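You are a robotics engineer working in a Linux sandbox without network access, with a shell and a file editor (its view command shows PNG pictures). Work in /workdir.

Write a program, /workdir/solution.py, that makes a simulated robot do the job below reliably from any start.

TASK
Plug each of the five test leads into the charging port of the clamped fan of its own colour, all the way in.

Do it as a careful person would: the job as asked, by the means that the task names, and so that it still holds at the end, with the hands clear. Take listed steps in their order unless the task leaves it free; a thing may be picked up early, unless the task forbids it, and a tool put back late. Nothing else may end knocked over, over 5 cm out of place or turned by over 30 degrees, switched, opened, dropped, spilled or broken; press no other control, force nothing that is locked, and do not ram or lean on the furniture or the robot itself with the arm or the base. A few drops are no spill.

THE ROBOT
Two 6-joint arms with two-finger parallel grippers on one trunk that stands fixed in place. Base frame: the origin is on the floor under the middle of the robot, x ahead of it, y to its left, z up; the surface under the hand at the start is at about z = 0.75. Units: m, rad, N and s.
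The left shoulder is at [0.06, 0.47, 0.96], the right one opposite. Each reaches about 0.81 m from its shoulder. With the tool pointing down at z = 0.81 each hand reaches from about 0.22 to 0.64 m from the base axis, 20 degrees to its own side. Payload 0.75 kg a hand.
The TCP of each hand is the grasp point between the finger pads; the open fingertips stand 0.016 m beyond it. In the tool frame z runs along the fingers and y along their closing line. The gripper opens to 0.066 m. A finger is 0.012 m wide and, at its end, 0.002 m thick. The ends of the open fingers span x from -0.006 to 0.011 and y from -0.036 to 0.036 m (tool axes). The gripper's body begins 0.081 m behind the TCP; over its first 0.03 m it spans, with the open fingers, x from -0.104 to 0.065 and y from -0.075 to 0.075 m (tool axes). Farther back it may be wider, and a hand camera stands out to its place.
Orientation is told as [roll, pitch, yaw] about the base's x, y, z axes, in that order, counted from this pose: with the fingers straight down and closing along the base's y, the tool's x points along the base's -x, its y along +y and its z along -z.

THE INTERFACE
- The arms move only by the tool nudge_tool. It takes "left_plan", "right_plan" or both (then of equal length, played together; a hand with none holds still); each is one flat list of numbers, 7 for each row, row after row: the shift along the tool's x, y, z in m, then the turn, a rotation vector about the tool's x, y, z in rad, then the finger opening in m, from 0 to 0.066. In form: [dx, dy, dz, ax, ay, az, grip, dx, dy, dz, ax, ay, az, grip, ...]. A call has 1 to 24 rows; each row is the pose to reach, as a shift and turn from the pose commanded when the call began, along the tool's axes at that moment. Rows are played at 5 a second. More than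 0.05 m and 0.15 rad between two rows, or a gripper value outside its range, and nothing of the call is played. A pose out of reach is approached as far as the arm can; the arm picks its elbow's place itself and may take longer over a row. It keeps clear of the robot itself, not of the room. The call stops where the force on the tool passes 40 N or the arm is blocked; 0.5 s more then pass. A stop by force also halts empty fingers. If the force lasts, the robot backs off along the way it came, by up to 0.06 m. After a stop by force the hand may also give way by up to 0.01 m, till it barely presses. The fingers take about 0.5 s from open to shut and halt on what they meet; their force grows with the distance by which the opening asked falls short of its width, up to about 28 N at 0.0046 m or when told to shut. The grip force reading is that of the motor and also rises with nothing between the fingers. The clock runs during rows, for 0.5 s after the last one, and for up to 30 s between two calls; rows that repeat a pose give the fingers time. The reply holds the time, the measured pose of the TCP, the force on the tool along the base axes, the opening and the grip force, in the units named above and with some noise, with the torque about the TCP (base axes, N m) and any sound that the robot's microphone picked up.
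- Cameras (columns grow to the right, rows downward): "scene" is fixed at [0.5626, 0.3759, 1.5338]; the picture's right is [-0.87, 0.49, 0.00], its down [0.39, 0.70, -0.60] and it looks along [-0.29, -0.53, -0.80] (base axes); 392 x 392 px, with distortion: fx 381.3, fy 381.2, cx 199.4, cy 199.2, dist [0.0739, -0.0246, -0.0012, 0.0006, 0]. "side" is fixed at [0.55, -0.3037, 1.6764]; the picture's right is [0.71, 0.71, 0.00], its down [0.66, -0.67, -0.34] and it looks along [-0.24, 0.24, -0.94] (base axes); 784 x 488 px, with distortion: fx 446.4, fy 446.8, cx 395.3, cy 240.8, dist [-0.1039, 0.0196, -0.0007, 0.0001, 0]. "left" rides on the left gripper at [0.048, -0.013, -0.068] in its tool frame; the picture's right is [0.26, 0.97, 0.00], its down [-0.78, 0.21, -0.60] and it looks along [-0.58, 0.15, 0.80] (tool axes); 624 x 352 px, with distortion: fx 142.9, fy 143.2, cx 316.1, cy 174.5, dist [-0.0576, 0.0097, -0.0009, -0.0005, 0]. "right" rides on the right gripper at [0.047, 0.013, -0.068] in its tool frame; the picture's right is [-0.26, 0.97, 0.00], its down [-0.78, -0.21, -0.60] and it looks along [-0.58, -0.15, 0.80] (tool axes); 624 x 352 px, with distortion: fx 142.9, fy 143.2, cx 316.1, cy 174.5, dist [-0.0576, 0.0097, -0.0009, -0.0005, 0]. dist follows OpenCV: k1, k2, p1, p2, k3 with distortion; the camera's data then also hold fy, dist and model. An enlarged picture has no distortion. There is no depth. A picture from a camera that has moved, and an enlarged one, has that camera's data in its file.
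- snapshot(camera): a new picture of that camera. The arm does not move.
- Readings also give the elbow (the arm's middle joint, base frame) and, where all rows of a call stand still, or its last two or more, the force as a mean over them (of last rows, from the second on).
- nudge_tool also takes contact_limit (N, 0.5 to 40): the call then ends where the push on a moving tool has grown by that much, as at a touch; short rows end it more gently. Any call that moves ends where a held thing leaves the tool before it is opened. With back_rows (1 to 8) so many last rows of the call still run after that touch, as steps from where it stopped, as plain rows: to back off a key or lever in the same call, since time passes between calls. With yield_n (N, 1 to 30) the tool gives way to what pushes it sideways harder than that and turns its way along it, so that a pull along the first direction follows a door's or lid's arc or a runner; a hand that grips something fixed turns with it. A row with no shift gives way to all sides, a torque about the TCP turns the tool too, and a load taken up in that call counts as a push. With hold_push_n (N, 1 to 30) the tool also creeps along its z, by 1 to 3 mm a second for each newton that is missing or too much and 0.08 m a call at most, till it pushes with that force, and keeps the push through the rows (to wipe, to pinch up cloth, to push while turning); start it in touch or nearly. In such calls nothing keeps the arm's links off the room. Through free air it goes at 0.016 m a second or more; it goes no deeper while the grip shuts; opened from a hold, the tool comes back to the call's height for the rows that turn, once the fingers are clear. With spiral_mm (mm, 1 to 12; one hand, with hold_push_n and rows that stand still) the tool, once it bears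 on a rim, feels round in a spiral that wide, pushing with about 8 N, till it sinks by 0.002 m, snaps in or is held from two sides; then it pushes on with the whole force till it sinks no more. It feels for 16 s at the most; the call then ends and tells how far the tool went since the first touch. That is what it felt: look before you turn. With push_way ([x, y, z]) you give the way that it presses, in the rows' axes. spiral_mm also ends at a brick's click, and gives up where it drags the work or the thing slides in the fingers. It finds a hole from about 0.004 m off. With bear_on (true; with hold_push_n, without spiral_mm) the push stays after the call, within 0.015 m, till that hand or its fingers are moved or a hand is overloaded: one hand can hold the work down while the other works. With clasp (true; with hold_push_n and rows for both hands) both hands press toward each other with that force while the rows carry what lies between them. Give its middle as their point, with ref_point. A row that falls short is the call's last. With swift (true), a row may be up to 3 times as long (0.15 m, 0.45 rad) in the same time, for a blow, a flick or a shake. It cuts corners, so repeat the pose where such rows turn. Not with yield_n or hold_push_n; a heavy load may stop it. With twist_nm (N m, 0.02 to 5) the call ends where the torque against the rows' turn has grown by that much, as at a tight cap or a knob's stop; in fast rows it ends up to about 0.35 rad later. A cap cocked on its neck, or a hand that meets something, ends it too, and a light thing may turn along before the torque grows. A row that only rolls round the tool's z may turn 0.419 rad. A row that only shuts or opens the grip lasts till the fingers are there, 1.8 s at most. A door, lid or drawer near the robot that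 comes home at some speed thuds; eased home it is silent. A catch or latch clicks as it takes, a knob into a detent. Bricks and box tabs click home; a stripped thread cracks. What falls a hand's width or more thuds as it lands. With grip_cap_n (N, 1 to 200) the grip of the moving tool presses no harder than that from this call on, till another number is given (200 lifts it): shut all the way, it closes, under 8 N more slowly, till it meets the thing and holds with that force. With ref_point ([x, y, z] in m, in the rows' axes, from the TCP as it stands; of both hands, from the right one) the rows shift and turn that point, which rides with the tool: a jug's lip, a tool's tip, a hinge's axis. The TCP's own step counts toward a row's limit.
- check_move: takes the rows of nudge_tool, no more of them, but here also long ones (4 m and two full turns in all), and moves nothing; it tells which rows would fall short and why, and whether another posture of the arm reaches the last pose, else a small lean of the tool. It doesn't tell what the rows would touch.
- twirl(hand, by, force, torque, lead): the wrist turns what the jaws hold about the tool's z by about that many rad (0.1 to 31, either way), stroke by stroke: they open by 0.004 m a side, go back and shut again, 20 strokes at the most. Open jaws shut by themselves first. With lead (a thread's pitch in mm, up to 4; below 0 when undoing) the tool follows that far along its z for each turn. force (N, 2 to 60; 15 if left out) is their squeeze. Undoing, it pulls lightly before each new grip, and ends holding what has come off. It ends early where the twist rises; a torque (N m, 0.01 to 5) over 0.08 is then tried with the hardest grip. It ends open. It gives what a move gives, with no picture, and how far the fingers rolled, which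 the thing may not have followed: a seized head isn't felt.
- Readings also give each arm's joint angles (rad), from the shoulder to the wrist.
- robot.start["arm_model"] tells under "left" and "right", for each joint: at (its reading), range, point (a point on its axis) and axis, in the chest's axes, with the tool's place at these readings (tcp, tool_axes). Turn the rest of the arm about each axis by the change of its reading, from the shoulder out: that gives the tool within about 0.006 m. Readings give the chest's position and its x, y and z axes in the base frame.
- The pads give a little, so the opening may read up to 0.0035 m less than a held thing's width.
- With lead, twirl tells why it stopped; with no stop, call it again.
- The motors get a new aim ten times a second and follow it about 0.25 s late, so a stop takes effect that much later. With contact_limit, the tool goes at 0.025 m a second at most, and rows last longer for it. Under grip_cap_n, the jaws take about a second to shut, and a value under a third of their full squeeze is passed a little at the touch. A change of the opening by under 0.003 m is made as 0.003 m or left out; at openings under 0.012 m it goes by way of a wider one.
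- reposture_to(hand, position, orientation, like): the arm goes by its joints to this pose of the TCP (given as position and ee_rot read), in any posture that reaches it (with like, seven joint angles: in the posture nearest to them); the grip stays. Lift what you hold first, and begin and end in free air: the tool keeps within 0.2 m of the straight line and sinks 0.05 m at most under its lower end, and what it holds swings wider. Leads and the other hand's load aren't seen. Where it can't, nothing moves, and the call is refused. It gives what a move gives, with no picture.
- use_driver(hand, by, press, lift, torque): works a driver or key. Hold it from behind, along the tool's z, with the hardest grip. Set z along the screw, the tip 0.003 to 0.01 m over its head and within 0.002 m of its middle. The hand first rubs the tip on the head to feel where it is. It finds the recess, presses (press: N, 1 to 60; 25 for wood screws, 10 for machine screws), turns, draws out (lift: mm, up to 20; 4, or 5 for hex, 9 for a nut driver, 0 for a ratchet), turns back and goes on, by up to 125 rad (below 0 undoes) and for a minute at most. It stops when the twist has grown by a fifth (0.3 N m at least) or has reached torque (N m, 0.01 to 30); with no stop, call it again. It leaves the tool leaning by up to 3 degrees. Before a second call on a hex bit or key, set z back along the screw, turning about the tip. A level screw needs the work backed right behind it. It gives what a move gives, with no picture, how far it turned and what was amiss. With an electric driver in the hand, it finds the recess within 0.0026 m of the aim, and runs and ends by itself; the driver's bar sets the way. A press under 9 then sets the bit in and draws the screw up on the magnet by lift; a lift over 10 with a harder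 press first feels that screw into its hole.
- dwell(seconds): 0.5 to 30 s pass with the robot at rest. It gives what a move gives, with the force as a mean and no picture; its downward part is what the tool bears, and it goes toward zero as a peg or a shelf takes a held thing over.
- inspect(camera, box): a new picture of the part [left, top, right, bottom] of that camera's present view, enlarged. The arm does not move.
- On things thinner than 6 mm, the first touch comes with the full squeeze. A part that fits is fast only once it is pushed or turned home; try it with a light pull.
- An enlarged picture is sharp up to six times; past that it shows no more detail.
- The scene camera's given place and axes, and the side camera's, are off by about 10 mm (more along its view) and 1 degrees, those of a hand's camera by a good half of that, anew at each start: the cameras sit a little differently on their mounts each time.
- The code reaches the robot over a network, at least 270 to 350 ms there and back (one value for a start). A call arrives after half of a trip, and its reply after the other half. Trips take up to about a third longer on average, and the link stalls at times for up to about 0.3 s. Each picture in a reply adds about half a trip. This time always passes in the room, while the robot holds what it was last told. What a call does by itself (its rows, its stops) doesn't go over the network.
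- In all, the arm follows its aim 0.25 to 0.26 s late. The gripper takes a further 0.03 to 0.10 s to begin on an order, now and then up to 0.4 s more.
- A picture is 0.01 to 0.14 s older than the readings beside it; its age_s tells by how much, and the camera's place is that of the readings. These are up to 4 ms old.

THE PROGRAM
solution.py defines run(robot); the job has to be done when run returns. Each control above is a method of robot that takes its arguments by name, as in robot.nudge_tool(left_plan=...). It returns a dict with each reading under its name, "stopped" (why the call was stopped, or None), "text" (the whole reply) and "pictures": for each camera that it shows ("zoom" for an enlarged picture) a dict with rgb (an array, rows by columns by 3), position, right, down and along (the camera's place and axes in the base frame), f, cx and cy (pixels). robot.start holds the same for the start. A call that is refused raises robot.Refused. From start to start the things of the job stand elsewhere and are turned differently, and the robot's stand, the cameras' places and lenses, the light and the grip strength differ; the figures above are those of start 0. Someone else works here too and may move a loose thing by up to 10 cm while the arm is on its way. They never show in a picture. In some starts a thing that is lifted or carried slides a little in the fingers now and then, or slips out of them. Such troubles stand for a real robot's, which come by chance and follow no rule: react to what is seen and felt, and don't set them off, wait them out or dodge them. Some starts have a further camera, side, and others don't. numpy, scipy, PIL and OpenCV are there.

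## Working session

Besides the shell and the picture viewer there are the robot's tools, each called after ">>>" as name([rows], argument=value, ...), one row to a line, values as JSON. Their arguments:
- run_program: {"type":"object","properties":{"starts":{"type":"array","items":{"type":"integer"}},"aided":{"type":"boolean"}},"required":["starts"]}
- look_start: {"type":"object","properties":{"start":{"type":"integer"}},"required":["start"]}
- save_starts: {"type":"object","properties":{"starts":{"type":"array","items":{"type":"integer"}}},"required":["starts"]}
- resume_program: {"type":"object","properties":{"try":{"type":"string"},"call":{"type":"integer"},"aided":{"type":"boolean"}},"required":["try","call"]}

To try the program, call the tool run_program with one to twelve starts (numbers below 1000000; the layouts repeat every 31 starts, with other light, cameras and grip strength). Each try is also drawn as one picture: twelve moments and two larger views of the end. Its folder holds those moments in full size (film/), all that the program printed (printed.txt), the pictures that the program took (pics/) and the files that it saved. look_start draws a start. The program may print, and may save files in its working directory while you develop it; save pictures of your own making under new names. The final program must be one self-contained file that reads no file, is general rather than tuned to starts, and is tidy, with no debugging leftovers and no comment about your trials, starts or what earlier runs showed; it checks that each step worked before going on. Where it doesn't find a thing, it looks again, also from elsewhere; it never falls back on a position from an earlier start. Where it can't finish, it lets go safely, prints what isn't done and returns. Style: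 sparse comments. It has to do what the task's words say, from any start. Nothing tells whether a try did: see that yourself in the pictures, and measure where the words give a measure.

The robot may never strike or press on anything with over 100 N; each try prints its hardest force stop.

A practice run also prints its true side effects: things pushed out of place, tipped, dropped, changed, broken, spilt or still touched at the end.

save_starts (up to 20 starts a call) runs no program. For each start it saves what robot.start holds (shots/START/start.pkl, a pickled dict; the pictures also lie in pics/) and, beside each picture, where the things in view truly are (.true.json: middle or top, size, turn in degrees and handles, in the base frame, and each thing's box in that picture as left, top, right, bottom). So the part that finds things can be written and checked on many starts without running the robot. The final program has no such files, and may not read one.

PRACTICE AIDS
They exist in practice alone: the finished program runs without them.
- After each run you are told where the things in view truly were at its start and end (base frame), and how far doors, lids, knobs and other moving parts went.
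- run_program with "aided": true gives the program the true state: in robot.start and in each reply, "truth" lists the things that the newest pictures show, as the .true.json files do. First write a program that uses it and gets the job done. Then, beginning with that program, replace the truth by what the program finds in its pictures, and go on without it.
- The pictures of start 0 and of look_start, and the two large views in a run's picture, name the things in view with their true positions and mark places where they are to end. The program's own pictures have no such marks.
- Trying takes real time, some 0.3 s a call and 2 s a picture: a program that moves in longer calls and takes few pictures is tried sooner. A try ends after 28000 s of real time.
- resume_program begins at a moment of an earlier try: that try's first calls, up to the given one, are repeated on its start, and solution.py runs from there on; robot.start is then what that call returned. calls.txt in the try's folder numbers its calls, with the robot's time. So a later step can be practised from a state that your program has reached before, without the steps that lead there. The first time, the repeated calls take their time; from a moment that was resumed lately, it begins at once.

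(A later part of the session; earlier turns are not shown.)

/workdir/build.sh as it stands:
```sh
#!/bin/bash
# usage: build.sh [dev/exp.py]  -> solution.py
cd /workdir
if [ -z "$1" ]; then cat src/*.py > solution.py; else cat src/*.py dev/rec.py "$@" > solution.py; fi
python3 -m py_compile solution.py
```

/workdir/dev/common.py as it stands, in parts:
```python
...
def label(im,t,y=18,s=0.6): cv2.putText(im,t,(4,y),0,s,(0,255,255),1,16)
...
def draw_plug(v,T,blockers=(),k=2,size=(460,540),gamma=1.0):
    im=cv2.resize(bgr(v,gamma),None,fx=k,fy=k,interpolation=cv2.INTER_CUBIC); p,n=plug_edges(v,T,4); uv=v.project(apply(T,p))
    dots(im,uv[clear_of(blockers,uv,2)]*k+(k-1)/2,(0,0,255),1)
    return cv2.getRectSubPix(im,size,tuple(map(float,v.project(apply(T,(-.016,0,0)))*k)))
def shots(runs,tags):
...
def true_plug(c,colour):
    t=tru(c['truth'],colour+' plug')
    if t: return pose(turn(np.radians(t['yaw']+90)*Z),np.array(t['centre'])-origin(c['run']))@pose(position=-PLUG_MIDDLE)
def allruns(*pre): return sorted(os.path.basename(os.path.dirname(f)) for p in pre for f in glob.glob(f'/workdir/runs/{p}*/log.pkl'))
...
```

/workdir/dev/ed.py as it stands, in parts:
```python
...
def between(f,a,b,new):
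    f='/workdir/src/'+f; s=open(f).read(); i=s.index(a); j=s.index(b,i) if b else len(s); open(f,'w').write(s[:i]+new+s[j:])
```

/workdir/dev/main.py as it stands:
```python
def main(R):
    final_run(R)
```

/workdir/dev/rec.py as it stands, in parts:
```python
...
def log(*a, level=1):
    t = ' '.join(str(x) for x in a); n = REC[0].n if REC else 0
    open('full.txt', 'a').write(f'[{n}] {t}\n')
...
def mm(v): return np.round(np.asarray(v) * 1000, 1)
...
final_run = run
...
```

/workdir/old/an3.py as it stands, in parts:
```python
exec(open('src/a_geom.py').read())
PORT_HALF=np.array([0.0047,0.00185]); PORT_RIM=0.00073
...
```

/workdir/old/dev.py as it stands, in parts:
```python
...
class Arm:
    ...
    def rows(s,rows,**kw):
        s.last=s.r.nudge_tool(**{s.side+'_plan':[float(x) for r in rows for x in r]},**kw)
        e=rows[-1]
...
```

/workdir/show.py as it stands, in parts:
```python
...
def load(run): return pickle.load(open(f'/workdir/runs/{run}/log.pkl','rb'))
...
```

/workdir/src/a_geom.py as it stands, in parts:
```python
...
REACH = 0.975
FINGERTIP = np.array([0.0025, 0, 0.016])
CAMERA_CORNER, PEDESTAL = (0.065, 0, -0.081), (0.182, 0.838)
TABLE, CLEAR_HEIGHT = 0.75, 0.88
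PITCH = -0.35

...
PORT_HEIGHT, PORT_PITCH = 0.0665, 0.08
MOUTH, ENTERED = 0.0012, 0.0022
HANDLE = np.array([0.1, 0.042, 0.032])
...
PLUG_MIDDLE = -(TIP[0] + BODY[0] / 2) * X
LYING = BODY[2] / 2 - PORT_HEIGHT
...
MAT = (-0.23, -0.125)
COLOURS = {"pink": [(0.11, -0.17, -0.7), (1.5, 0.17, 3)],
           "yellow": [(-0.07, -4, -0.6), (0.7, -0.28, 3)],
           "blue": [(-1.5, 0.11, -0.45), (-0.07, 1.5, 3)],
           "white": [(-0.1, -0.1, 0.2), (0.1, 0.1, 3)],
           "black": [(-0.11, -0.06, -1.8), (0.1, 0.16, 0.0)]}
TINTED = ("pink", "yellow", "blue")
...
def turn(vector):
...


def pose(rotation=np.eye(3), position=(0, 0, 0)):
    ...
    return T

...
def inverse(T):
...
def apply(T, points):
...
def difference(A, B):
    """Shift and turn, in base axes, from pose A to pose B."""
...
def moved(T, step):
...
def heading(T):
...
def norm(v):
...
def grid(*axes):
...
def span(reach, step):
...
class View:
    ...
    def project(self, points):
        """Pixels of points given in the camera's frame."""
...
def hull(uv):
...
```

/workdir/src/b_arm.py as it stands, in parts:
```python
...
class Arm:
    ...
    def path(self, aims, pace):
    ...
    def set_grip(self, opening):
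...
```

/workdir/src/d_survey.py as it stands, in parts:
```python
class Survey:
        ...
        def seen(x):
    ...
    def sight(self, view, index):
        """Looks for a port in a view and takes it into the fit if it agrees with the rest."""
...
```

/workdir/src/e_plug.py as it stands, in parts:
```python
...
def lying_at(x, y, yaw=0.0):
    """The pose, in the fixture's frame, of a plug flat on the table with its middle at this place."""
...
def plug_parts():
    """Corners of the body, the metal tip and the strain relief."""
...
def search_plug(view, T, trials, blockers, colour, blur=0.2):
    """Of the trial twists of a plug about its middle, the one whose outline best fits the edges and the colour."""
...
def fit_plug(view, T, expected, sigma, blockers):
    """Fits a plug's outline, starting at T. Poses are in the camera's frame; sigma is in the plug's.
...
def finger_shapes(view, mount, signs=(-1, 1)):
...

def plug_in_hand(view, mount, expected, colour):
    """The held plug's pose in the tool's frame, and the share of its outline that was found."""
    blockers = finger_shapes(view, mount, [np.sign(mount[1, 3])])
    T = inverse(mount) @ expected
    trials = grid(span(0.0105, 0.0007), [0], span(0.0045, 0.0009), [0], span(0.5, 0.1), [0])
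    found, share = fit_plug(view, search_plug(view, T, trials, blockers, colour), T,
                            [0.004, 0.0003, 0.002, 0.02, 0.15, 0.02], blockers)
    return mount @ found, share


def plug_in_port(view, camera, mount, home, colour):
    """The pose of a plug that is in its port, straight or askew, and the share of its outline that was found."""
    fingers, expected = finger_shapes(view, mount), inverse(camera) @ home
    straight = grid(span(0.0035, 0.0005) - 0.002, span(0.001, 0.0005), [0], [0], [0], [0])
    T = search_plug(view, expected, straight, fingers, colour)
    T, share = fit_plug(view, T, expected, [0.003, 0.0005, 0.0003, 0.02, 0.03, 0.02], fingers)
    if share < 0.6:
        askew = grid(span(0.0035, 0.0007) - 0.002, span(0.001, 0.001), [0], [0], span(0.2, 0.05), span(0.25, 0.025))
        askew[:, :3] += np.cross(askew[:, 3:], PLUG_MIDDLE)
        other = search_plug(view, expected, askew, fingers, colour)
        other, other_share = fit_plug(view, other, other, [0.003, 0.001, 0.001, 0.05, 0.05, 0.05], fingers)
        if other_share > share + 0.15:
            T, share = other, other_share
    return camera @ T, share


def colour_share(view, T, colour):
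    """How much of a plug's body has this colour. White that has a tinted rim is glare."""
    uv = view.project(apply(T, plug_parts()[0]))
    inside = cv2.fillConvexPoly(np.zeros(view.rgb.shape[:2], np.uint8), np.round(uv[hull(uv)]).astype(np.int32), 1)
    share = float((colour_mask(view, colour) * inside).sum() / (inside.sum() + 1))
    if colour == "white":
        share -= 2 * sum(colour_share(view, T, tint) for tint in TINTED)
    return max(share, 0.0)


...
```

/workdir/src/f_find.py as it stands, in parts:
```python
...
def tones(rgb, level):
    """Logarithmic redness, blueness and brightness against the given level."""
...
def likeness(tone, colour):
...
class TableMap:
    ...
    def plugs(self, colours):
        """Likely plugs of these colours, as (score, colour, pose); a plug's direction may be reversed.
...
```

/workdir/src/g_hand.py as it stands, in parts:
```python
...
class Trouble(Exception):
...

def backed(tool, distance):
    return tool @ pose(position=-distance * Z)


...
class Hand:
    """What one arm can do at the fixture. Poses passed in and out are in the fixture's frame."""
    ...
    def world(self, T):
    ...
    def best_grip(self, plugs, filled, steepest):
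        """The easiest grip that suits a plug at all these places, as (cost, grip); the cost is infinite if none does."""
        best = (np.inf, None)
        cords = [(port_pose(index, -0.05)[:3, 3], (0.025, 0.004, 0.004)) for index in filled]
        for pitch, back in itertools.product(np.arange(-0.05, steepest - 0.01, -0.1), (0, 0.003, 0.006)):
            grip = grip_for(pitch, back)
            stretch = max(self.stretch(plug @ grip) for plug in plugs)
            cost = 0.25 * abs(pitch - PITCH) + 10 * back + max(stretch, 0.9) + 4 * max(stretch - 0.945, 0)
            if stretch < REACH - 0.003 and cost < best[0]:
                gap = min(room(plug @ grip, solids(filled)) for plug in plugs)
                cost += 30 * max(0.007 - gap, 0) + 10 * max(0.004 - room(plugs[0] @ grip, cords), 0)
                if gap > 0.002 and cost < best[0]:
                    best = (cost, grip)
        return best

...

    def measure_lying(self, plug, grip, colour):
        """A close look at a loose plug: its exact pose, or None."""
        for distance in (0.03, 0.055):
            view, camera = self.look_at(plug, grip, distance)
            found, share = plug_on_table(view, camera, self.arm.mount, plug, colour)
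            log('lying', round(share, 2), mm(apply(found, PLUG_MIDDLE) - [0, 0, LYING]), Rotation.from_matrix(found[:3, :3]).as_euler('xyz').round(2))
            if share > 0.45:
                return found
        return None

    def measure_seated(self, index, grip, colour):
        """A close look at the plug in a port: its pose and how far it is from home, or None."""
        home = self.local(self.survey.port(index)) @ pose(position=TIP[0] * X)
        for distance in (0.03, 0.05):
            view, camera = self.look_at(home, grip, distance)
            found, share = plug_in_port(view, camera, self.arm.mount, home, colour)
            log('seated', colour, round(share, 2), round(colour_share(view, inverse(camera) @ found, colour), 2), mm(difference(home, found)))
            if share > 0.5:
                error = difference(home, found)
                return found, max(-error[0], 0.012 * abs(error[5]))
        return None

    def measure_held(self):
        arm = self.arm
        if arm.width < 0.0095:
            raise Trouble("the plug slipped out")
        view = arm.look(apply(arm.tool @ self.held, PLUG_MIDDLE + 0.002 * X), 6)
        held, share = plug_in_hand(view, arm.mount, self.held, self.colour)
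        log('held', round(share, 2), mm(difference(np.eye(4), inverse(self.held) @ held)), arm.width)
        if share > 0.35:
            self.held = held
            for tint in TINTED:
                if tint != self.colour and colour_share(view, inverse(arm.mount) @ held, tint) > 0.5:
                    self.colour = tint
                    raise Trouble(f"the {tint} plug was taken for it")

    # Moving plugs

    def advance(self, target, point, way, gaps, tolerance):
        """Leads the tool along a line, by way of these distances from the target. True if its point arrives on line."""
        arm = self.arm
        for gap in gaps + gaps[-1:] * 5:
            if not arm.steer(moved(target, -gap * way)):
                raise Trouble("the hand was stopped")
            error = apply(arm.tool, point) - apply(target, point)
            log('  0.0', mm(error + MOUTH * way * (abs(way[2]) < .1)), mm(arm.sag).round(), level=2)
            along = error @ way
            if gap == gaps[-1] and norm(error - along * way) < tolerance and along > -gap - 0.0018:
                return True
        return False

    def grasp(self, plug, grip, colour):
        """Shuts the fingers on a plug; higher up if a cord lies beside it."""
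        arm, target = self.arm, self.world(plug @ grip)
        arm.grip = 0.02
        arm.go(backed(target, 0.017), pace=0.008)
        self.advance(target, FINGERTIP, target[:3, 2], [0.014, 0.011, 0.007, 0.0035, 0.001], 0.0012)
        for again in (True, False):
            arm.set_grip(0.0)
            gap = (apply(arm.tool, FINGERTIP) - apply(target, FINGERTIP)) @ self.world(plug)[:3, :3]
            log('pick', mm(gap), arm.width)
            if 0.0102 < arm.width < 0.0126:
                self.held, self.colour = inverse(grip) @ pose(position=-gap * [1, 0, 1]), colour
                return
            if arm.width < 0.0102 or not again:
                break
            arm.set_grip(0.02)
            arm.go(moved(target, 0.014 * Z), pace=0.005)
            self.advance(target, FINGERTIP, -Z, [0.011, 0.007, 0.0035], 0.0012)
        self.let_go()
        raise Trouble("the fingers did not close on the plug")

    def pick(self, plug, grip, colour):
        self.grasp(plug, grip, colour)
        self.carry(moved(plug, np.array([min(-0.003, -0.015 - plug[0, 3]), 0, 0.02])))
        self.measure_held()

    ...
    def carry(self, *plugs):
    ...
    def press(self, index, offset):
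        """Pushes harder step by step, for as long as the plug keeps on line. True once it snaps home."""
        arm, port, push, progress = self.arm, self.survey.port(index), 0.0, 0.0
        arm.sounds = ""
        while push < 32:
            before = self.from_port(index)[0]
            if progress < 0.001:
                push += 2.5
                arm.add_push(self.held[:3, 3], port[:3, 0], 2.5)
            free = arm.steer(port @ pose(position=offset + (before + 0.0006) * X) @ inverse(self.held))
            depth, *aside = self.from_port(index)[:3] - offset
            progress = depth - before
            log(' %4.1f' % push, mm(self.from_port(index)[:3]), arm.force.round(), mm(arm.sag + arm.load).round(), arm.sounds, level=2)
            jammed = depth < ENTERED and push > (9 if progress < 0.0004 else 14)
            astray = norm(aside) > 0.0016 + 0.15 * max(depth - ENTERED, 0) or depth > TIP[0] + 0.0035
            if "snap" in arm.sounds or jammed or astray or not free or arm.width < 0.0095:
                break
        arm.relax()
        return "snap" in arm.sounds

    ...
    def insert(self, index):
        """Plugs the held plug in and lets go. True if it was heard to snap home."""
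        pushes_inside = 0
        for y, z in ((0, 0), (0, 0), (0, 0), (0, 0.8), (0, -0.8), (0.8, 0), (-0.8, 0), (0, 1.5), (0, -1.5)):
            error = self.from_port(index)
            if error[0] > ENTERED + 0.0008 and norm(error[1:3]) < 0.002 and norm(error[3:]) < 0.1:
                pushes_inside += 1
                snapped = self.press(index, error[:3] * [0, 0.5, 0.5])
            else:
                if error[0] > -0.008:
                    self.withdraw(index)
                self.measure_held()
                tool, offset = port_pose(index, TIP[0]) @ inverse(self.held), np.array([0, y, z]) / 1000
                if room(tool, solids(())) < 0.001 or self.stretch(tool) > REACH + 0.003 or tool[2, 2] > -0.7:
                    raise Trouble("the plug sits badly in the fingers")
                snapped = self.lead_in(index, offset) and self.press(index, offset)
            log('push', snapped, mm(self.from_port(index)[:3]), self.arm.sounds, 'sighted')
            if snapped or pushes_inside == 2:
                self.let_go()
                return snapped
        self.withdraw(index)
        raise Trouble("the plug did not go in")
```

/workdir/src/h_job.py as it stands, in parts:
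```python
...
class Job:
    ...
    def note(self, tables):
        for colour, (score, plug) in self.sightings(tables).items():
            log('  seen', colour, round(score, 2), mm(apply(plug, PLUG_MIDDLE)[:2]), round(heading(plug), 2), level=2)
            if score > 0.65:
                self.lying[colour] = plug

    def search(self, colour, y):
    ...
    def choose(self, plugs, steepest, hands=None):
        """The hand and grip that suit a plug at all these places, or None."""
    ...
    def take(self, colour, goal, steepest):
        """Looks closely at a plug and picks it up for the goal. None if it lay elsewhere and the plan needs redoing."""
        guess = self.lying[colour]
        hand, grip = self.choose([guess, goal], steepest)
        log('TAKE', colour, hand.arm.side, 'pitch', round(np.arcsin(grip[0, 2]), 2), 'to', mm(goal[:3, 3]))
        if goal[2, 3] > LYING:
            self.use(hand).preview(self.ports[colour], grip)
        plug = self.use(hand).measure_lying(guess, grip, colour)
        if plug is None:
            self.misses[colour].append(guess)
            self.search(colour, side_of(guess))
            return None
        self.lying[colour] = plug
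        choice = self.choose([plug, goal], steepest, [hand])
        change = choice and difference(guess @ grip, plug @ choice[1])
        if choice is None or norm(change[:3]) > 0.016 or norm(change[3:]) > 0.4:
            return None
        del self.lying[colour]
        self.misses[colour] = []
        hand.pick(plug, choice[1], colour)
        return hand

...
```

View /workdir/v/a.png

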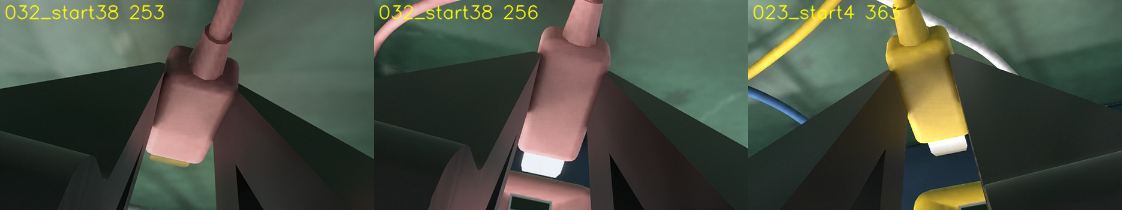

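```bash
cd /workdir; cp -r src old/src_032; python3 - <<'E'
from dev.ed import *
sub('a_geom.py','"pink": [(0.11, -0.17, -0.7)','"pink": [(0.1, -0.17, -0.7)')
between('e_plug.py','def plug_in_hand(','def plug_in_port(','''def plug_in_hand(view, mount, expected, colour):
    """The held plug's pose in the tool's frame, and the share of its outline that was found."""
    blockers = finger_shapes(view, mount, [np.sign(mount[1, 3])])
    T, sigma = inverse(mount) @ expected, [0.004, 0.0003, 0.002, 0.02, 0.15, 0.02]
    best, best_share = fit_plug(view, T, T, sigma, blockers)
    margin = 0.03
    for pitches in np.split(span(0.7, 0.1), 3):
        trials = grid(span(0.0105, 0.0007), [0], span(0.0045, 0.0009), [0], pitches, [0])
        found, share = fit_plug(view, search_plug(view, T, trials, blockers, colour), T, sigma, blockers)
        if share > best_share + margin:
            best, best_share, margin = found, share, 0.0
    return mount @ best, best_share


''')
between('e_plug.py','def colour_share(',None,'''def body_colours(view, T):
    """How much of a plug's body has each colour. Glare counts for the tint that shows around it."""
    uv = view.project(apply(T, plug_parts()[0]))
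    inside = cv2.fillConvexPoly(np.zeros(view.rgb.shape[:2], np.uint8), np.round(uv[hull(uv)]).astype(np.int32), 1)
    tone = tones(view.rgb[inside > 0], np.median(view.rgb[..., 1]))
    shares = {colour: likeness(tone, colour).sum() / (len(tone) + 1) for colour in COLOURS}
    tint = max(TINTED, key=shares.get)
    glare = shares["white"] * np.clip((shares[tint] - 0.05) / 0.15, 0, 1)
    shares[tint] += glare
    shares["white"] -= glare
    return shares


def plug_on_table(view, camera, mount, guess, colour):
    """A loose plug's pose near the guess, and the share of its outline that was found.

    It may lie flat, be propped on a cord, or be rolled onto an edge by its own."""
    fingers, fits = finger_shapes(view, mount), []
    level = inverse(camera) @ lying_at(*apply(guess, PLUG_MIDDLE)[:2], heading(guess))
    for roll, heights in ((0, [0]), (0, [0.004, 0.01]), (0.5, [0.003]), (-0.5, [0.003]), (1, [0.003]), (-1, [0.003])):
        flat = heights == [0]
        coarse = grid(span(0.014, 0.002), span(0.014, 0.002), heights, [0], [0], span(0.45, 0.15))
        coarse[:, 3:] = (Rotation.from_rotvec(coarse[:, 3:]) * Rotation.from_rotvec(roll * X)).as_rotvec()
        fine = grid(span(0.003, 0.00075), span(0.0015, 0.00075), span(0 if flat else 0.002, 0.002), [0], [0],
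                    span(0.12, 0.06))
        sigma = [0.003, 0.003, 0.0005, 0.02, 0.02, 0.1] if flat else [0.003, 0.003, 0.003, 0.15, 0.08, 0.1]
        for end in (np.eye(4), pose(turn(np.pi * Z), 2 * PLUG_MIDDLE)):
            T = search_plug(view, search_plug(view, level @ end, coarse, fingers, colour, 0.5), fine, fingers, colour)
            for _ in range(1 if flat else 2):
                T, share = fit_plug(view, T, T, sigma, fingers)
            if flat or apply(camera @ T, PLUG_MIDDLE)[2] > LYING - 0.002:
                share *= min(1.0, 3 * body_colours(view, T)[colour] ** 2)
                fits.append((share - (0 if flat else 0.05), len(fits), T))
        if max(fits)[0] > 0.8:
            break
    share, _, T = max(fits)
    return camera @ T, share
''')
sub('g_hand.py','''round(colour_share(view, inverse(camera) @ found, colour), 2)''','''round(body_colours(view, inverse(camera) @ found)[colour], 2)''')
between('g_hand.py','''        if share > 0.35:
            self.held = held''','''    # Moving plugs''','''        if share > 0.35:
            self.held = held
            shares = body_colours(view, inverse(arm.mount) @ held)
            other = max(("white", *TINTED), key=shares.get)
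            if shares[other] > 0.5 and shares[self.colour] < 0.1 and (other, self.colour) != ("white", "black"):
                self.colour = other
                raise Trouble(f"the {other} plug was taken for it")

''')
sub('g_hand.py','''jammed = depth < ENTERED and push > (9 if progress < 0.0004 else 14)''','''jammed = push > 9 and depth < min(ENTERED, 0.00018 * push - 0.0006)''')
sub('g_hand.py','''0.15 * max(depth - ENTERED, 0)''','''0.15 * max(depth - 0.002, 0)''')
sub('g_hand.py','''error[0] > ENTERED + 0.0008''','''error[0] > ENTERED''')
sub('a_geom.py','MOUTH, ENTERED = 0.0012, 0.0022','MOUTH, ENTERED = 0.0012, 0.003')
E
cat > dev/t_ly.py <<'E'
from dev.common import *
ims=[]; rows=[]; seen={}
for c in shots(allruns(*sys.argv[1:]),['measure_lying']):
    if 'plug' not in c or not c['truth']: continue
    col=c['colour']; tp=true_plug(c,col)
    if tp is None: continue
    key=(c['run'],col,tuple(np.round(tp[:3,3],3))); seen[key]=seen.get(key,0)+1
    if seen[key]>2: continue
    t0=time.process_time(); T,sh=plug_on_table(c['view'],c['camera'],c['mount'],c['plug'],col); dt=time.process_time()-t0
    e=mm(apply(T,PLUG_MIDDLE)-apply(tp,PLUG_MIDDLE)); eu=Rotation.from_matrix(T[:3,:3]).as_euler('xyz')
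    rows.append(sh)
    if sh<.8 or abs(eu[0])>.1: 
        print(c['run'],c['i'],col,round(sh,2),e,eu.round(2),round(heading(tp),2),f'{dt:.1f}s')
        if norm(e)<10: ims.append(draw_plug(c['view'],inverse(c['camera'])@T,(),1,(190,220))); label(ims[-1],f"{c['i']} {sh:.2f}")
print(len(rows),np.percentile(rows,[5,25,50]))
ims=ims[:16]
while len(ims)%8: ims.append(ims[0]*0)
cv2.imwrite('v/a.png',np.vstack([np.hstack(ims[k:k+8]) for k in range(0,len(ims),8)]))
E
python3 -m dev.t_ly 030 032
```

```text
032_start36 436 yellow 0.93 [ 1.3 -0.2 -0.9] [ 0.51 -0.    0.07] 0.07 1.2s
032_start36 472 yellow 0.91 [ 1.5  0.5 -0.7] [0.56 0.   0.05] 0.05 1.1s
032_start36 497 yellow 0.87 [ 1.   0.7 -0.6] [0.56 0.01 0.11] 0.12 1.2s
032_start36 499 yellow 0.84 [ 1.2  0.4 -0.7] [0.56 0.   0.11] 0.12 1.1s
032_start36 544 yellow 0.89 [ 1.2 -0.4 -0.8] [ 0.55  0.   -0.05] -0.05 1.2s
032_start36 546 yellow 0.88 [ 1.7 -0.7 -0.9] [ 0.54 -0.   -0.05] -0.05 1.1s
032_start62 742 black 0.0 [ 32.8 163.1 -13.8] [-0.   -0.   -2.74] 0.02 2.1s
032_start62 744 black 0.0 [ 35.3 162.1 -13.8] [ 0.   -0.   -2.43] 0.02 2.2s
72 [0.8355 0.8928 0.9372]
```

View /workdir/v/a.png

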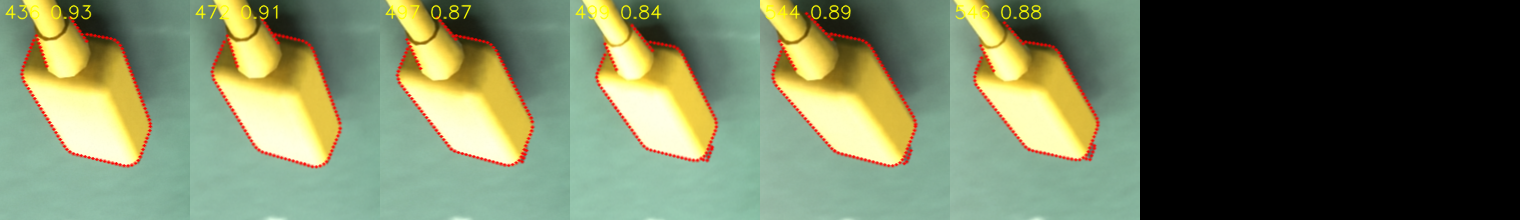

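```bash
cd /workdir; python3 - <<'E'
from dev.ed import *
sub('a_geom.py','''CAMERA_CORNER, PEDESTAL = (0.065, 0, -0.081), (0.182, 0.838)
''','''CAMERA_CORNER, PEDESTAL = (0.065, 0, -0.081), (0.182, 0.838)
HAND_CORNERS = [(0.065, y, -0.081) for y in (-0.075, 0.075)]
''')
sub('g_hand.py','''def backed(tool, distance):''','''def roll_of(plug):
    return np.arctan(plug[2, 1] / plug[2, 2])


def rolled(plug, share):
    """A plug's pose with only this share of its roll."""
    return plug @ pose(turn((np.clip(share * roll_of(plug), -0.7, 0.7) - roll_of(plug)) * X))


def backed(tool, distance):''')
sub('g_hand.py','''            if stretch < REACH - 0.003 and cost < best[0]:
''','''            lowest = apply(plugs[0] @ grip, HAND_CORNERS)[:, 2].min()
            if stretch < REACH - 0.003 and lowest > 0.008 - PORT_HEIGHT and cost < best[0]:
''')
sub('g_hand.py','''        arm, target = self.arm, self.world(plug @ grip)
        arm.grip = 0.02
''','''        arm, target = self.arm, self.world(plug @ grip)
        gaps = np.array([0.014, 0.011, 0.007, 0.0035, 0.001]) + 0.004 * abs(roll_of(plug))
        arm.grip = 0.02
''')
sub('g_hand.py','''target[:3, 2], [0.014, 0.011, 0.007, 0.0035, 0.001], 0.0012)''','''target[:3, 2], list(gaps), 0.0012)''')
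sub('g_hand.py','''    def measure_lying(self, plug, grip, colour):
        """A close look at a loose plug: its exact pose, or None."""''','''    def measure_lying(self, plug, grip, colour, least):
        """A close look at a loose plug: its exact pose, or None if less than this share of it is seen."""''')
sub('g_hand.py','''            if share > 0.45:
                return found''','''            if share > least:
                return found''')
sub('g_hand.py','''        self.carry(moved(plug, np.array([min(-0.003, -0.015 - plug[0, 3]), 0, 0.02])))''','''        self.carry(moved(rolled(plug, 0.5), np.array([min(-0.003, -0.015 - plug[0, 3]), 0, 0.02])))''')
sub('h_job.py','''measure_lying(guess, grip, colour)''','''measure_lying(guess, grip, colour, max(0.25, 0.45 - 0.1 * self.failures[colour]))''')
sub('h_job.py','''        self.lying[colour] = plug
        choice = self.choose([plug, goal], steepest, [hand])''','''        poses = [rolled(plug, share) for share in (1, 0.6, 0.3)]
        plug = self.lying[colour] = next((T for T in poses if self.choose([T, goal], steepest)), poses[-1])
        choice = self.choose([plug, goal], steepest, [hand])''')
E
cat > dev/t_held.py <<'E'
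from dev.common import *
S=[]
for c in shots(allruns(*sys.argv[1:]),['measure_held']):
    v=c['view']; m=c['mount']; t0=time.process_time()
    H,s=plug_in_hand(v,m,c['held'],c['colour']); d=mm(difference(np.eye(4),inverse(c['held'])@H)); S.append(s)
    sh=body_colours(v,inverse(m)@H); other=max(("white",*TINTED),key=sh.get)
    bad=sh[other]>.5 and sh[c['colour']]<.1 and (other,c['colour'])!=('white','black')
    if s<.65 or max(abs(d[0]),abs(d[2]))>2.2 or abs(d[4])>80 or bad or (sh[c['colour']]<.3): print(c['run'],c['i'],c['colour'],round(s,2),d,round(sh[c['colour']],2),other,round(sh[other],2),'WRONG'*bad,f'{time.process_time()-t0:.1f}')
print(len(S),np.percentile(S,[0,5,25,50]))
E
python3 -m dev.t_held 023 030 032
```

```text
Traceback (most recent call last):
  File "/workdir/dev/t_held.py", line 8, in <module>
    if s<.65 or max(abs(d[0]),abs(d[2]))>2.2 or abs(d[4])>80 or bad or (sh[c['colour']]<.3): print(c['run'],c['i'],c['colour'],round(s,2),d,round(sh[c['colour']],2),other,round(sh[other],2),'WRONG'*bad,f'{time.process_time()-t0:.1f}')
                                                                                                                                                                                              ~~~~~~~^~~~
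TypeError: can't multiply sequence by non-int of type 'numpy.bool'
```

```bash
cd /workdir; sed -i "s/'WRONG'\*bad/'WRONG'*int(bad)/" dev/t_held.py; python3 -m dev.t_held 023 030 032 | grep -v "black 0.[789]"
```

```text
023_start4 363 yellow 0.82 [   0.1   -0.2    0.9   -3.  -237.1   -2.5] 0.94 yellow 0.94  0.4
030_start4 171 pink 0.52 [ 1.2  0.4 -0.6  1.7 -0.7 11.7] 0.88 pink 0.88  0.4
032_start38 256 pink 0.83 [  -0.1    0.1    5.6    5.7 -386.     8.3] 0.99 pink 0.99  0.4
032_start62 564 pink 0.64 [  0.4  -0.2   0.1  -4.2 -27.6  -9.5] 0.82 pink 0.82  0.4
032_start62 580 pink 0.58 [ 0.1 -0.2 -0.1 -7.2 -4.5 -6.1] 0.93 pink 0.93  0.4
032_start62 599 pink 0.61 [-0.1 -0.   0.1 -3.3 -0.5  0.5] 0.93 pink 0.93  0.4
032_start62 612 pink 0.63 [-0.2 -0.2  0.3  0.6 -3.  -5.6] 0.94 pink 0.94  0.4
032_start62 631 pink 0.62 [ 0.3 -0.  -0.1  0.9 -4.3 -3.5] 0.94 pink 0.94  0.4
032_start62 668 pink 0.64 [ 0.1 -0.  -0.1  1.4  1.  -3.2] 0.95 pink 0.95  0.4
215 [0.5243 0.7039 0.8188 0.8578]
```

```bash
cd /workdir; python3 - <<'E'
from dev.ed import *
sub('g_hand.py','moved(rolled(plug, 0.5), np.array','moved(plug, np.array')
E
./build.sh dev/main.py
```

```text
(no output)
```

>>> run_program(starts=[36,62,67,35,37,39,63], aided=true)

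```text
start 36: the program ran to its end; ended at 589 s after 392 calls; force stops 0; side effects: none; picture: runs/033_start36/film.png
truly, at the start (base frame, m): black test lead middle [0.398, 0.222, 0.753]; black plug middle [0.384, 0.189, 0.754], turned -91.0 degrees; pink test lead middle [0.4, 0.162, 0.753]; pink plug middle [0.386, 0.141, 0.754], turned -95.0 degrees; white test lead middle [0.398, 0.066, 0.753]; white plug middle [0.385, 0.033, 0.754], turned -94.0 degrees; blue test lead middle [0.401, -0.006, 0.753]; blue plug middle [0.394, -0.029, 0.754], turned -90.0 degrees; yellow test lead middle [0.412, -0.113, 0.753]; yellow plug middle [0.434, -0.142, 0.754], turned -83.0 degrees
truly, at the end (base frame, m): black test lead middle [0.421, 0.185, 0.79]; black plug middle [0.441, 0.13, 0.817], turned -90.0 degrees; pink test lead middle [0.43, 0.2, 0.784]; pink plug middle [0.441, 0.21, 0.817], turned -90.0 degrees; white test lead middle [0.42, 0.025, 0.787]; white plug middle [0.441, -0.03, 0.817], turned -90.0 degrees; blue test lead middle [0.421, -0.056, 0.79]; blue plug middle [0.441, -0.11, 0.817], turned -90.0 degrees; yellow test lead middle [0.442, -0.007, 0.772]; yellow plug middle [0.441, 0.05, 0.816], turned -90.0 degrees
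All five leads are plugged in.

start 62: the program ran to its end; ended at 504 s after 316 calls; force stops 0; side effects: none; picture: runs/033_start62/film.png
truly, at the start (base frame, m): black test lead middle [0.352, 0.086, 0.753]; black plug middle [0.348, 0.068, 0.754], turned -86.0 degrees; pink test lead middle [0.351, -0.006, 0.753]; pink plug middle [0.348, -0.033, 0.754], turned -86.0 degrees; white test lead middle [0.351, -0.095, 0.753]; white plug middle [0.348, -0.134, 0.754], turned -94.0 degrees; blue test lead middle [0.355, -0.18, 0.753]; blue plug middle [0.36, -0.218, 0.754], turned -90.0 degrees; yellow test lead middle [0.359, -0.237, 0.753]; yellow plug middle [0.376, -0.251, 0.754], turned -93.0 degrees
truly, at the end (base frame, m): black test lead middle [0.371, 0.033, 0.79]; black plug middle [0.391, -0.02, 0.817], turned -90.0 degrees; pink test lead middle [0.38, 0.05, 0.784]; pink plug middle [0.391, 0.06, 0.817], turned -90.0 degrees; white test lead middle [0.37, -0.127, 0.786]; white plug middle [0.391, -0.18, 0.816], turned -90.0 degrees; blue test lead middle [0.37, -0.206, 0.789]; blue plug middle [0.391, -0.26, 0.817], turned -90.0 degrees; yellow test lead middle [0.391, -0.16, 0.773]; yellow plug middle [0.391, -0.1, 0.817], turned -90.0 degrees
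All five leads are plugged in.

start 67: the program ran to its end; ended at 541 s after 329 calls; force stops 0; side effects: none; picture: runs/033_start67/film.png
truly, at the start (base frame, m): black test lead middle [0.398, 0.222, 0.753]; black plug middle [0.384, 0.189, 0.754], turned -91.0 degrees; pink test lead middle [0.4, 0.162, 0.753]; pink plug middle [0.386, 0.141, 0.754], turned -95.0 degrees; white test lead middle [0.398, 0.066, 0.753]; white plug middle [0.385, 0.033, 0.754], turned -94.0 degrees; blue test lead middle [0.401, -0.006, 0.753]; blue plug middle [0.394, -0.029, 0.754], turned -90.0 degrees; yellow test lead middle [0.412, -0.113, 0.753]; yellow plug middle [0.434, -0.142, 0.754], turned -83.0 degrees
truly, at the end (base frame, m): black test lead middle [0.421, 0.185, 0.792]; black plug middle [0.441, 0.13, 0.817], turned -90.0 degrees; pink test lead middle [0.43, 0.2, 0.785]; pink plug middle [0.441, 0.21, 0.817], turned -90.0 degrees; white test lead middle [0.42, 0.025, 0.788]; white plug middle [0.441, -0.03, 0.817], turned -90.0 degrees; blue test lead middle [0.421, -0.056, 0.791]; blue plug middle [0.441, -0.11, 0.817], turned -90.0 degrees; yellow test lead middle [0.442, -0.008, 0.774]; yellow plug middle [0.441, 0.05, 0.817], turned -90.0 degrees
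All five leads are plugged in.

start 35: the program ran to its end; ended at 488 s after 320 calls; force stops 0; side effects: none; picture: runs/033_start35/film.png
truly, at the start (base frame, m): black test lead middle [0.401, 0.178, 0.753]; black plug middle [0.397, 0.153, 0.754], turned -87.0 degrees; pink test lead middle [0.409, 0.112, 0.753]; pink plug middle [0.419, 0.093, 0.754], turned -94.0 degrees; white test lead middle [0.411, 0.025, 0.753]; white plug middle [0.43, 0.001, 0.754], turned -95.0 degrees; blue test lead middle [0.415, -0.077, 0.753]; blue plug middle [0.444, -0.113, 0.754], turned -95.0 degrees; yellow test lead middle [0.412, -0.147, 0.753]; yellow plug middle [0.434, -0.167, 0.754], turned -84.0 degrees
truly, at the end (base frame, m): black test lead middle [0.421, 0.134, 0.79]; black plug middle [0.441, 0.08, 0.817], turned -90.0 degrees; pink test lead middle [0.43, 0.153, 0.781]; pink plug middle [0.441, 0.16, 0.817], turned -90.0 degrees; white test lead middle [0.419, -0.026, 0.784]; white plug middle [0.441, -0.08, 0.817], turned -90.0 degrees; blue test lead middle [0.419, -0.105, 0.784]; blue plug middle [0.441, -0.16, 0.817], turned -90.0 degrees; yellow test lead middle [0.442, -0.058, 0.772]; yellow plug middle [0.441, 0.0, 0.817], turned -90.0 degrees
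All five leads are plugged in.

start 37: the program ran to its end; ended at 546 s after 341 calls; force stops 0; side effects: none; picture: runs/033_start37/film.png
truly, at the start (base frame, m): black test lead middle [0.356, 0.219, 0.753]; black plug middle [0.366, 0.188, 0.754], turned -91.0 degrees; pink test lead middle [0.351, 0.161, 0.753]; pink plug middle [0.342, 0.137, 0.754], turned -97.0 degrees; white test lead middle [0.348, 0.082, 0.753]; white plug middle [0.326, 0.061, 0.754], turned -94.0 degrees; blue test lead middle [0.368, -0.033, 0.753]; blue plug middle [0.4, -0.062, 0.754], turned -85.0 degrees; yellow test lead middle [0.347, -0.107, 0.753]; yellow plug middle [0.331, -0.142, 0.754], turned -83.0 degrees
truly, at the end (base frame, m): black test lead middle [0.37, 0.183, 0.788]; black plug middle [0.391, 0.13, 0.817], turned -90.0 degrees; pink test lead middle [0.38, 0.2, 0.784]; pink plug middle [0.391, 0.21, 0.817], turned -90.0 degrees; white test lead middle [0.372, 0.027, 0.791]; white plug middle [0.391, -0.03, 0.817], turned -90.0 degrees; blue test lead middle [0.369, -0.054, 0.786]; blue plug middle [0.391, -0.11, 0.817], turned -90.0 degrees; yellow test lead middle [0.39, -0.01, 0.776]; yellow plug middle [0.391, 0.05, 0.817], turned -90.0 degrees
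All five leads are plugged in.

start 39: the program ran to its end; ended at 529 s after 341 calls; force stops 0; side effects: none; picture: runs/033_start39/film.png
truly, at the start (base frame, m): black test lead middle [0.352, 0.166, 0.753]; black plug middle [0.352, 0.131, 0.754], turned -89.0 degrees; pink test lead middle [0.347, 0.106, 0.753]; pink plug middle [0.323, 0.088, 0.754], turned -83.0 degrees; white test lead middle [0.348, 0.011, 0.753]; white plug middle [0.335, -0.016, 0.754], turned -82.0 degrees; blue test lead middle [0.346, -0.066, 0.753]; blue plug middle [0.322, -0.093, 0.754], turned -83.0 degrees; yellow test lead middle [0.354, -0.149, 0.753]; yellow plug middle [0.361, -0.178, 0.754], turned -88.0 degrees
truly, at the end (base frame, m): black test lead middle [0.37, 0.133, 0.788]; black plug middle [0.391, 0.08, 0.817], turned -90.0 degrees; pink test lead middle [0.383, 0.15, 0.783]; pink plug middle [0.391, 0.16, 0.817], turned -90.0 degrees; white test lead middle [0.371, -0.025, 0.788]; white plug middle [0.391, -0.08, 0.817], turned -90.0 degrees; blue test lead middle [0.371, -0.101, 0.791]; blue plug middle [0.391, -0.16, 0.817], turned -90.0 degrees; yellow test lead middle [0.389, -0.06, 0.774]; yellow plug middle [0.391, 0.0, 0.817], turned -90.0 degrees
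All five leads are plugged in.

start 63: the program ran to its end; ended at 496 s after 320 calls; force stops 0; side effects: none; picture: runs/033_start63/film.png
truly, at the start (base frame, m): black test lead middle [0.306, 0.114, 0.753]; black plug middle [0.315, 0.078, 0.754], turned -89.0 degrees; pink test lead middle [0.314, 0.054, 0.753]; pink plug middle [0.34, 0.047, 0.754], turned -84.0 degrees; white test lead middle [0.305, -0.041, 0.753]; white plug middle [0.313, -0.068, 0.754], turned -84.0 degrees; blue test lead middle [0.297, -0.122, 0.753]; blue plug middle [0.279, -0.158, 0.754], turned -89.0 degrees; yellow test lead middle [0.313, -0.184, 0.753]; yellow plug middle [0.336, -0.195, 0.754], turned -90.0 degrees
truly, at the end (base frame, m): black test lead middle [0.319, 0.089, 0.788]; black plug middle [0.341, 0.03, 0.817], turned -90.0 degrees; pink test lead middle [0.324, 0.088, 0.778]; pink plug middle [0.341, 0.11, 0.817], turned -90.0 degrees; white test lead middle [0.32, -0.077, 0.786]; white plug middle [0.341, -0.13, 0.817], turned -90.0 degrees; blue test lead middle [0.32, -0.153, 0.789]; blue plug middle [0.341, -0.21, 0.817], turned -90.0 degrees; yellow test lead middle [0.34, -0.11, 0.771]; yellow plug middle [0.341, -0.05, 0.817], turned -90.0 degrees
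All five leads are plugged in.
```

```bash
cd /workdir; cat > odd.sh <<'E'
#!/bin/bash
# only the noteworthy bits of each start
./brief.sh $1 | grep -oE "^== .*|TROUBLE.*|FIXTURE.*|! .*|FAIL\([^)]*\)|[LH]0\.[0-6][0-9]*(\[[^]]*\])?|H[01]\.[0-9]*\[[^]]*\]|S[a-z][a-z]0\.[0-6][0-9]*/[^ ]*|sight[^ ]*|nosnap|w(1[3-9]|[0-9])\.[0-9]|F\[\(0\.[0-8][^]]*\]" | cut -c1-120 | tr '\n' ' ' | sed 's/== /\n/g'; echo
E
chmod +x odd.sh; ./odd.sh 033; python3 -m dev.t_push 033 | grep " F " | cut -c1-110
```

```text
033_start35 H0.67 
033_start36 H0.62 H0.68 FAIL(-0.7,1.3,-0.5) FAIL(-0.7,1.8,3.0) FAIL(-0.4,1.1,-0.5) FAIL(-0.6,1.4,0.4) 
033_start37 FAIL(0.1,1.1,-0.3) H0.63 H0.69 
033_start39 FAIL(-0.1,-1.1,-0.3) 
033_start62 
033_start63 
033_start67 
3_7 blu r F 11 (1.5,-0.7) (1.1,-0.3) (1.1,-0.3) | 0.1
```

```bash
cd /workdir; ./brief.sh 033 | grep -A8 start36 | tail -3 | cut -c1-250; python3 - <<'E'
import re
L=open('runs/033_start36/full.txt').read().split('\n')
k=[i for i,l in enumerate(L) if 'push False' in l]
for l in L[k[0]-13:k[-1]+24]:
    t=l.split('] ',1)[1]; v=re.findall(r'-?\d+\.?\d*',t)
    if t.startswith('  0.0'): print('(%s %s %s)'%tuple(v[1:4]),end=' ')
    elif re.match(r' +\d+\.\d ',t): print(v[0]+'N(%s %s %s)'%tuple(v[1:4]),end=' ')
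    else: print('\n',l[:80])
E
```

```text
188:black l0.35 in L0.9 P(1,-1,1 w11.6) H0.76 H0.74 OK(8.0,0.5,0.8) Sbl0.9/0.3 
225:pink l0.35 in L0.88 P(0,-0,1 w11.2) H0.68 H0.75 OK(7.5,0.4,0.6) Spi0.92/0.5 
268:yellow r0.65 in L0.85 P(-1,1,1 w11.2) H0.83 H0.91 FAIL(-0.7,1.3,-0.5) H0.83 FAIL(-0.7,1.8,3.0) H0.95 FAIL(-0.4,1.1,-0.5) H0.82 FAIL(-0.6,1.4,0.4) H0.94 OK(5.7,-0.4,-0.4) Sye0.86/-0.5 Spi0.91/0.3 Sbl0.87/0.2 Sye0.88/-0.4 Swh0.9/-0.2 Sbl0.85/0.9

 [284] held 0.83 [-0.1  0.1 -0.3  9.6 -0.1 10.1] 0.0112

 [287] held 0.91 [-0.4 -0.1  0.2 -0.8  0.5 -6.9] 0.0112
(-12.9 0.4 0.5) (-10.3 0.3 1.) (-7. 0.3 -0.5) (-3.7 -0.2 -0.6) (-2. 1.5 0.4) (-0.9 1.6 0.3) (-0.9 1.6 -1.3) (-0.7 1.4 -1.1) (-0.6 1.1 -0.4) (-1.2 0.7 -0.4) (-0.7 1.3 -0.5) 
 [298] push False [-0.7  1.3 -0.5] heard: snap sighted
(11.8 0.4 -0.5) (10.6 -2.8 -1.4) (6.1 -3.4 -2.5) (1.4 -2.3 -2.1) (0.1 -0.7 0.6) 
 [304] held 0.83 [ -0.2   0.3   1.5   7.3 -61.2  11.9] 0.0112
(-12.4 0.5 4.3) (-8. 0. 2.4) (-5.5 -0.6 0.1) (-3.3 0.8 0.8) (-1.1 1.7 0.9) (-0.8 -0.9 -3.5) (-0.8 0.2 -4.6) (-0.6 -0. -3.8) (-0.7 0. -3.1) (-0.6 1.6 -0.4) (-0.7 1.8 3.) 
 [315] push False [-0.7  1.8  3. ] heard: snap sighted
(11.7 0.7 1.) (10.9 -2.9 -0.1) (6.2 -0.7 0.5) (0.4 -1.7 0.5) 
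 [320] held 0.95 [ -0.2  -0.3  -0.9  -9.8  36.9 -11.2] 0.0112
(-11.7 -1.3 -0.) (-8. 1. 5.4) (-6.1 -1. 0.) (-2.6 0.2 0.8) (-2. 1.3 0.3) (-1.8 1.5 0.4) (-0.7 0.8 -2.6) (-1.1 0.3 -0.4) (-0.6 1.2 -0.4) (-0.6 1. -0.5) (-0.4 1.1 -0.5) 
 [331] push False [-0.4  1.1 -0.5] heard: snap sighted
(11.4 -0. -0.5) (9.8 -2.4 -0.9) (7.1 -3.5 -1.5) (0.5 -2.5 0.2) 
 [336] held 0.82 [  0.   -0.    0.8  -0.2 -35.1  -0.7] 0.0112
(-10.8 -1.3 4.9) (-8. 0.1 2.6) (-4.6 0.3 1.3) (-2.4 0.7 0.1) (-2.2 0.6 -0.4) (-0.9 1.8 -0.4) (-0.8 2. -0.4) (-0.7 0.9 -0.5) (-0.8 1. -0.4) (-0.5 1.4 -0.5) (-0.6 1.4 -0.4) 
 [347] push False [-0.6  1.4  0.4] heard: snap sighted
(11.4 0.2 0.6) (9.5 -3.7 -3.3) (6.1 -3. -2.1) (0.7 -1.4 -1.2) (0.3 -1.6 0.2) 
 [353] held 0.94 [-0.  -0.  -0.2 -3.1  8.  -1.3] 0.0112
(-12.9 -0.8 -0.5) (-9.2 1.5 4.5) (-6. 0.4 2.9) (-2.1 -0.1 1.3) (-1.7 1. 1.3) (-1. 1.7 0.9) (-0.6 0.6 -0.5) 2.5N(-0.4 0.6 -1.3) 5.0N(-0.3 1. -0.7) 7.5N(0.4 0.6 -0.9) 10.0N(1.5 -0.1 -0.9) 10.0N(1.8 -0.1 -0.9) 12.5N(2.4 0.3 -1.) 
 [367]    ! steer heard: snap
15.0N(6.2 0.1 -1.2) 
 [368] push True [ 5.7 -0.4 -0.4] heard: snap sighted

 [375] seated yellow 0.86 1.0 [-0.5  0.   0.3 -2.9 -8.   0.8]
```

```bash
cd /workdir; cat > dev/t_lead.py <<'E'
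import sys,numpy as np
from dev.t_push import traces
np.set_printoptions(precision=2,suppress=True,linewidth=150)
G=np.array([14,10,7,4,2,0]); A=[]
import re,glob
for d in sorted(g for p in sys.argv[1:] for g in glob.glob(f'/workdir/runs/{p}_*')):
    T=[];who='';first=True
    for l in open(d+'/full.txt'):
        n,t=l.rstrip().split('] ',1); w=t.split(); v=[float(x) for x in re.findall(r'-?\d+\.?\d*',t)]
        if w[0]=='TAKE': who=w[2][0]; first=True
        if w[0]=='held': T=[]
        elif w[0]=='0.0': T.append(v[1:4])
        elif w[0]=='push':
            if len(T)>=6: A.append((who,w[1]=='True',first,np.array(T[:6])*[1,1 if who=='r' else -1,1]))
            first=False
for name,sel in (('first',lambda a:a[2]),('retry',lambda a:not a[2]),('ok',lambda a:a[1]),('fail',lambda a:not a[1])):
    B=np.array([a[3] for a in A if sel(a)]); B[:,:,0]-=1.2-G
    print(name,len(B)); 
    for k,n in enumerate('xyz'): print('  ',n,B[:,:,k].mean(0),B[:,:,k].std(0))
E
python3 -m dev.t_lead 030 032 033
```

```text
first 79
   x [-0.49 -0.46 -0.18 -0.25 -0.27 -1.29] [0.9  0.71 0.61 0.58 0.45 0.4 ]
   y [0.11 0.14 0.18 0.1  0.29 0.64] [0.9  0.82 0.68 0.62 0.63 0.66]
   z [-0.32  0.01 -0.04  0.06  0.02 -0.18] [1.03 1.28 0.96 0.62 0.51 0.43]
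retry 31
   x [-0.45 -0.49 -0.16 -0.15 -0.34 -1.63] [0.97 0.86 0.64 0.52 0.42 0.47]
   y [-0.46  0.03 -0.05  0.    0.54  0.87] [0.85 0.9  0.64 0.57 0.56 0.67]
   z [ 0.34  0.89  0.43  0.07  0.14 -0.3 ] [1.59 1.68 0.92 0.53 0.71 0.74]
ok 79
   x [-0.57 -0.46 -0.16 -0.21 -0.25 -1.3 ] [0.89 0.71 0.56 0.59 0.42 0.39]
   y [0.08 0.25 0.17 0.15 0.32 0.65] [0.89 0.84 0.6  0.57 0.6  0.67]
   z [-0.25  0.15  0.05  0.08  0.11 -0.14] [0.96 1.35 0.93 0.6  0.6  0.42]
fail 31
   x [-0.25 -0.49 -0.22 -0.26 -0.38 -1.59] [0.94 0.86 0.74 0.49 0.48 0.52]
   y [-0.4  -0.24 -0.02 -0.13  0.48  0.84] [0.91 0.75 0.82 0.66 0.65 0.66]
   z [ 0.16  0.53  0.21  0.03 -0.08 -0.38] [1.74 1.67 1.05 0.59 0.5  0.73]
```

```bash
cd /workdir; python3 - <<'E'
from dev.ed import *
sub('a_geom.py','MOUTH, ENTERED = 0.0012, 0.003','MOUTH, ENTERED = 0.0003, 0.003')
sub('g_hand.py','along > -gap - 0.0018','along > -gap - 0.0015')
sub('g_hand.py','''        for y, z in ((0, 0), (0, 0), (0, 0), (0, 0.8), (0, -0.8), (0.8, 0), (-0.8, 0), (0, 1.5), (0, -1.5)):
''','''        for y, z in [(0, 0)] * 4 + [(0, 0.8), (0, -0.8), (0.8, 0), (-0.8, 0), (0, 0), (0, 1.5), (0, -1.5), (0, 0)]:
''')
sub('../dev/t_lead.py','1.2-G','.3-G')
E
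cat > dev/drop.py <<'E'
_carry = Hand.carry
PLANS = [
 [('blue', 'port', 0), ('pink', 'over', .5)],
 [('white', 'port', 0), ('yellow', 'over', .45)],
 [('black', 'port', 0), ('yellow', 'over', .8)],
 [('pink', 'port', 0), ('yellow', 'port', 0)],
 [('pink', 'over', .8), ('yellow', 'over', .25)],
 [('pink', 'over', .25), ('yellow', 'over', .62)],
]
TODO = []
def _dropping(self, *plugs):
    for k, (colour, phase, f) in enumerate(TODO):
        if colour != self.colour or abs(plugs[-1][2, 3]) > .001 or sys._getframe(1).f_code.co_name != 'bring': continue
        if phase == 'over' and len(plugs) == 4:
            mid = pose(position=plugs[1][:3, 3] * (1 - f) + f * plugs[2][:3, 3]); _carry(self, *plugs[:2], mid)
        elif phase == 'port': _carry(self, *plugs)
        else: continue
        del TODO[k]; log('TROUBLE injected drop', colour, phase, f)
        self.arm.set_grip(0.02); self.arm.set_grip(0.0)
        raise Trouble('the hand was stopped while carrying')
    _carry(self, *plugs)
def main(R):
    k = PICK[round(R.start['left_position'][0], 4)] if 0 else int(abs(R.start['left_position'][0] * 1e4 + R.start['right_position'][1] * 1e4)) % 6
    TODO[:] = PLANS[k]; Hand.carry = _dropping; print('plan', k)
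    final_run(R)
E
python3 - <<'E'
import pickle,glob,os
for s in sorted(int(os.path.basename(d)) for d in glob.glob('/workdir/shots/*')):
    st=pickle.load(open(f'/workdir/shots/{s}/start.pkl','rb')); print(s,int(abs(st['left_position'][0]*1e4+st['right_position'][1]*1e4))%6,end='; ')
E
./build.sh dev/drop.py
```

```text
0 5; 1 1; 2 3; 3 3; 4 5; 5 3; 6 3; 7 1; 8 2; 9 0; 10 5; 11 2; 31 3; 32 1; 33 3; 34 1; 35 0; 36 0; 37 5; 38 0; 39 2; 40 1; 41 2; 42 0; 62 2; 63 1; 64 4; 65 5; 66 0; 67 2; 68 2; 69 2; 
```

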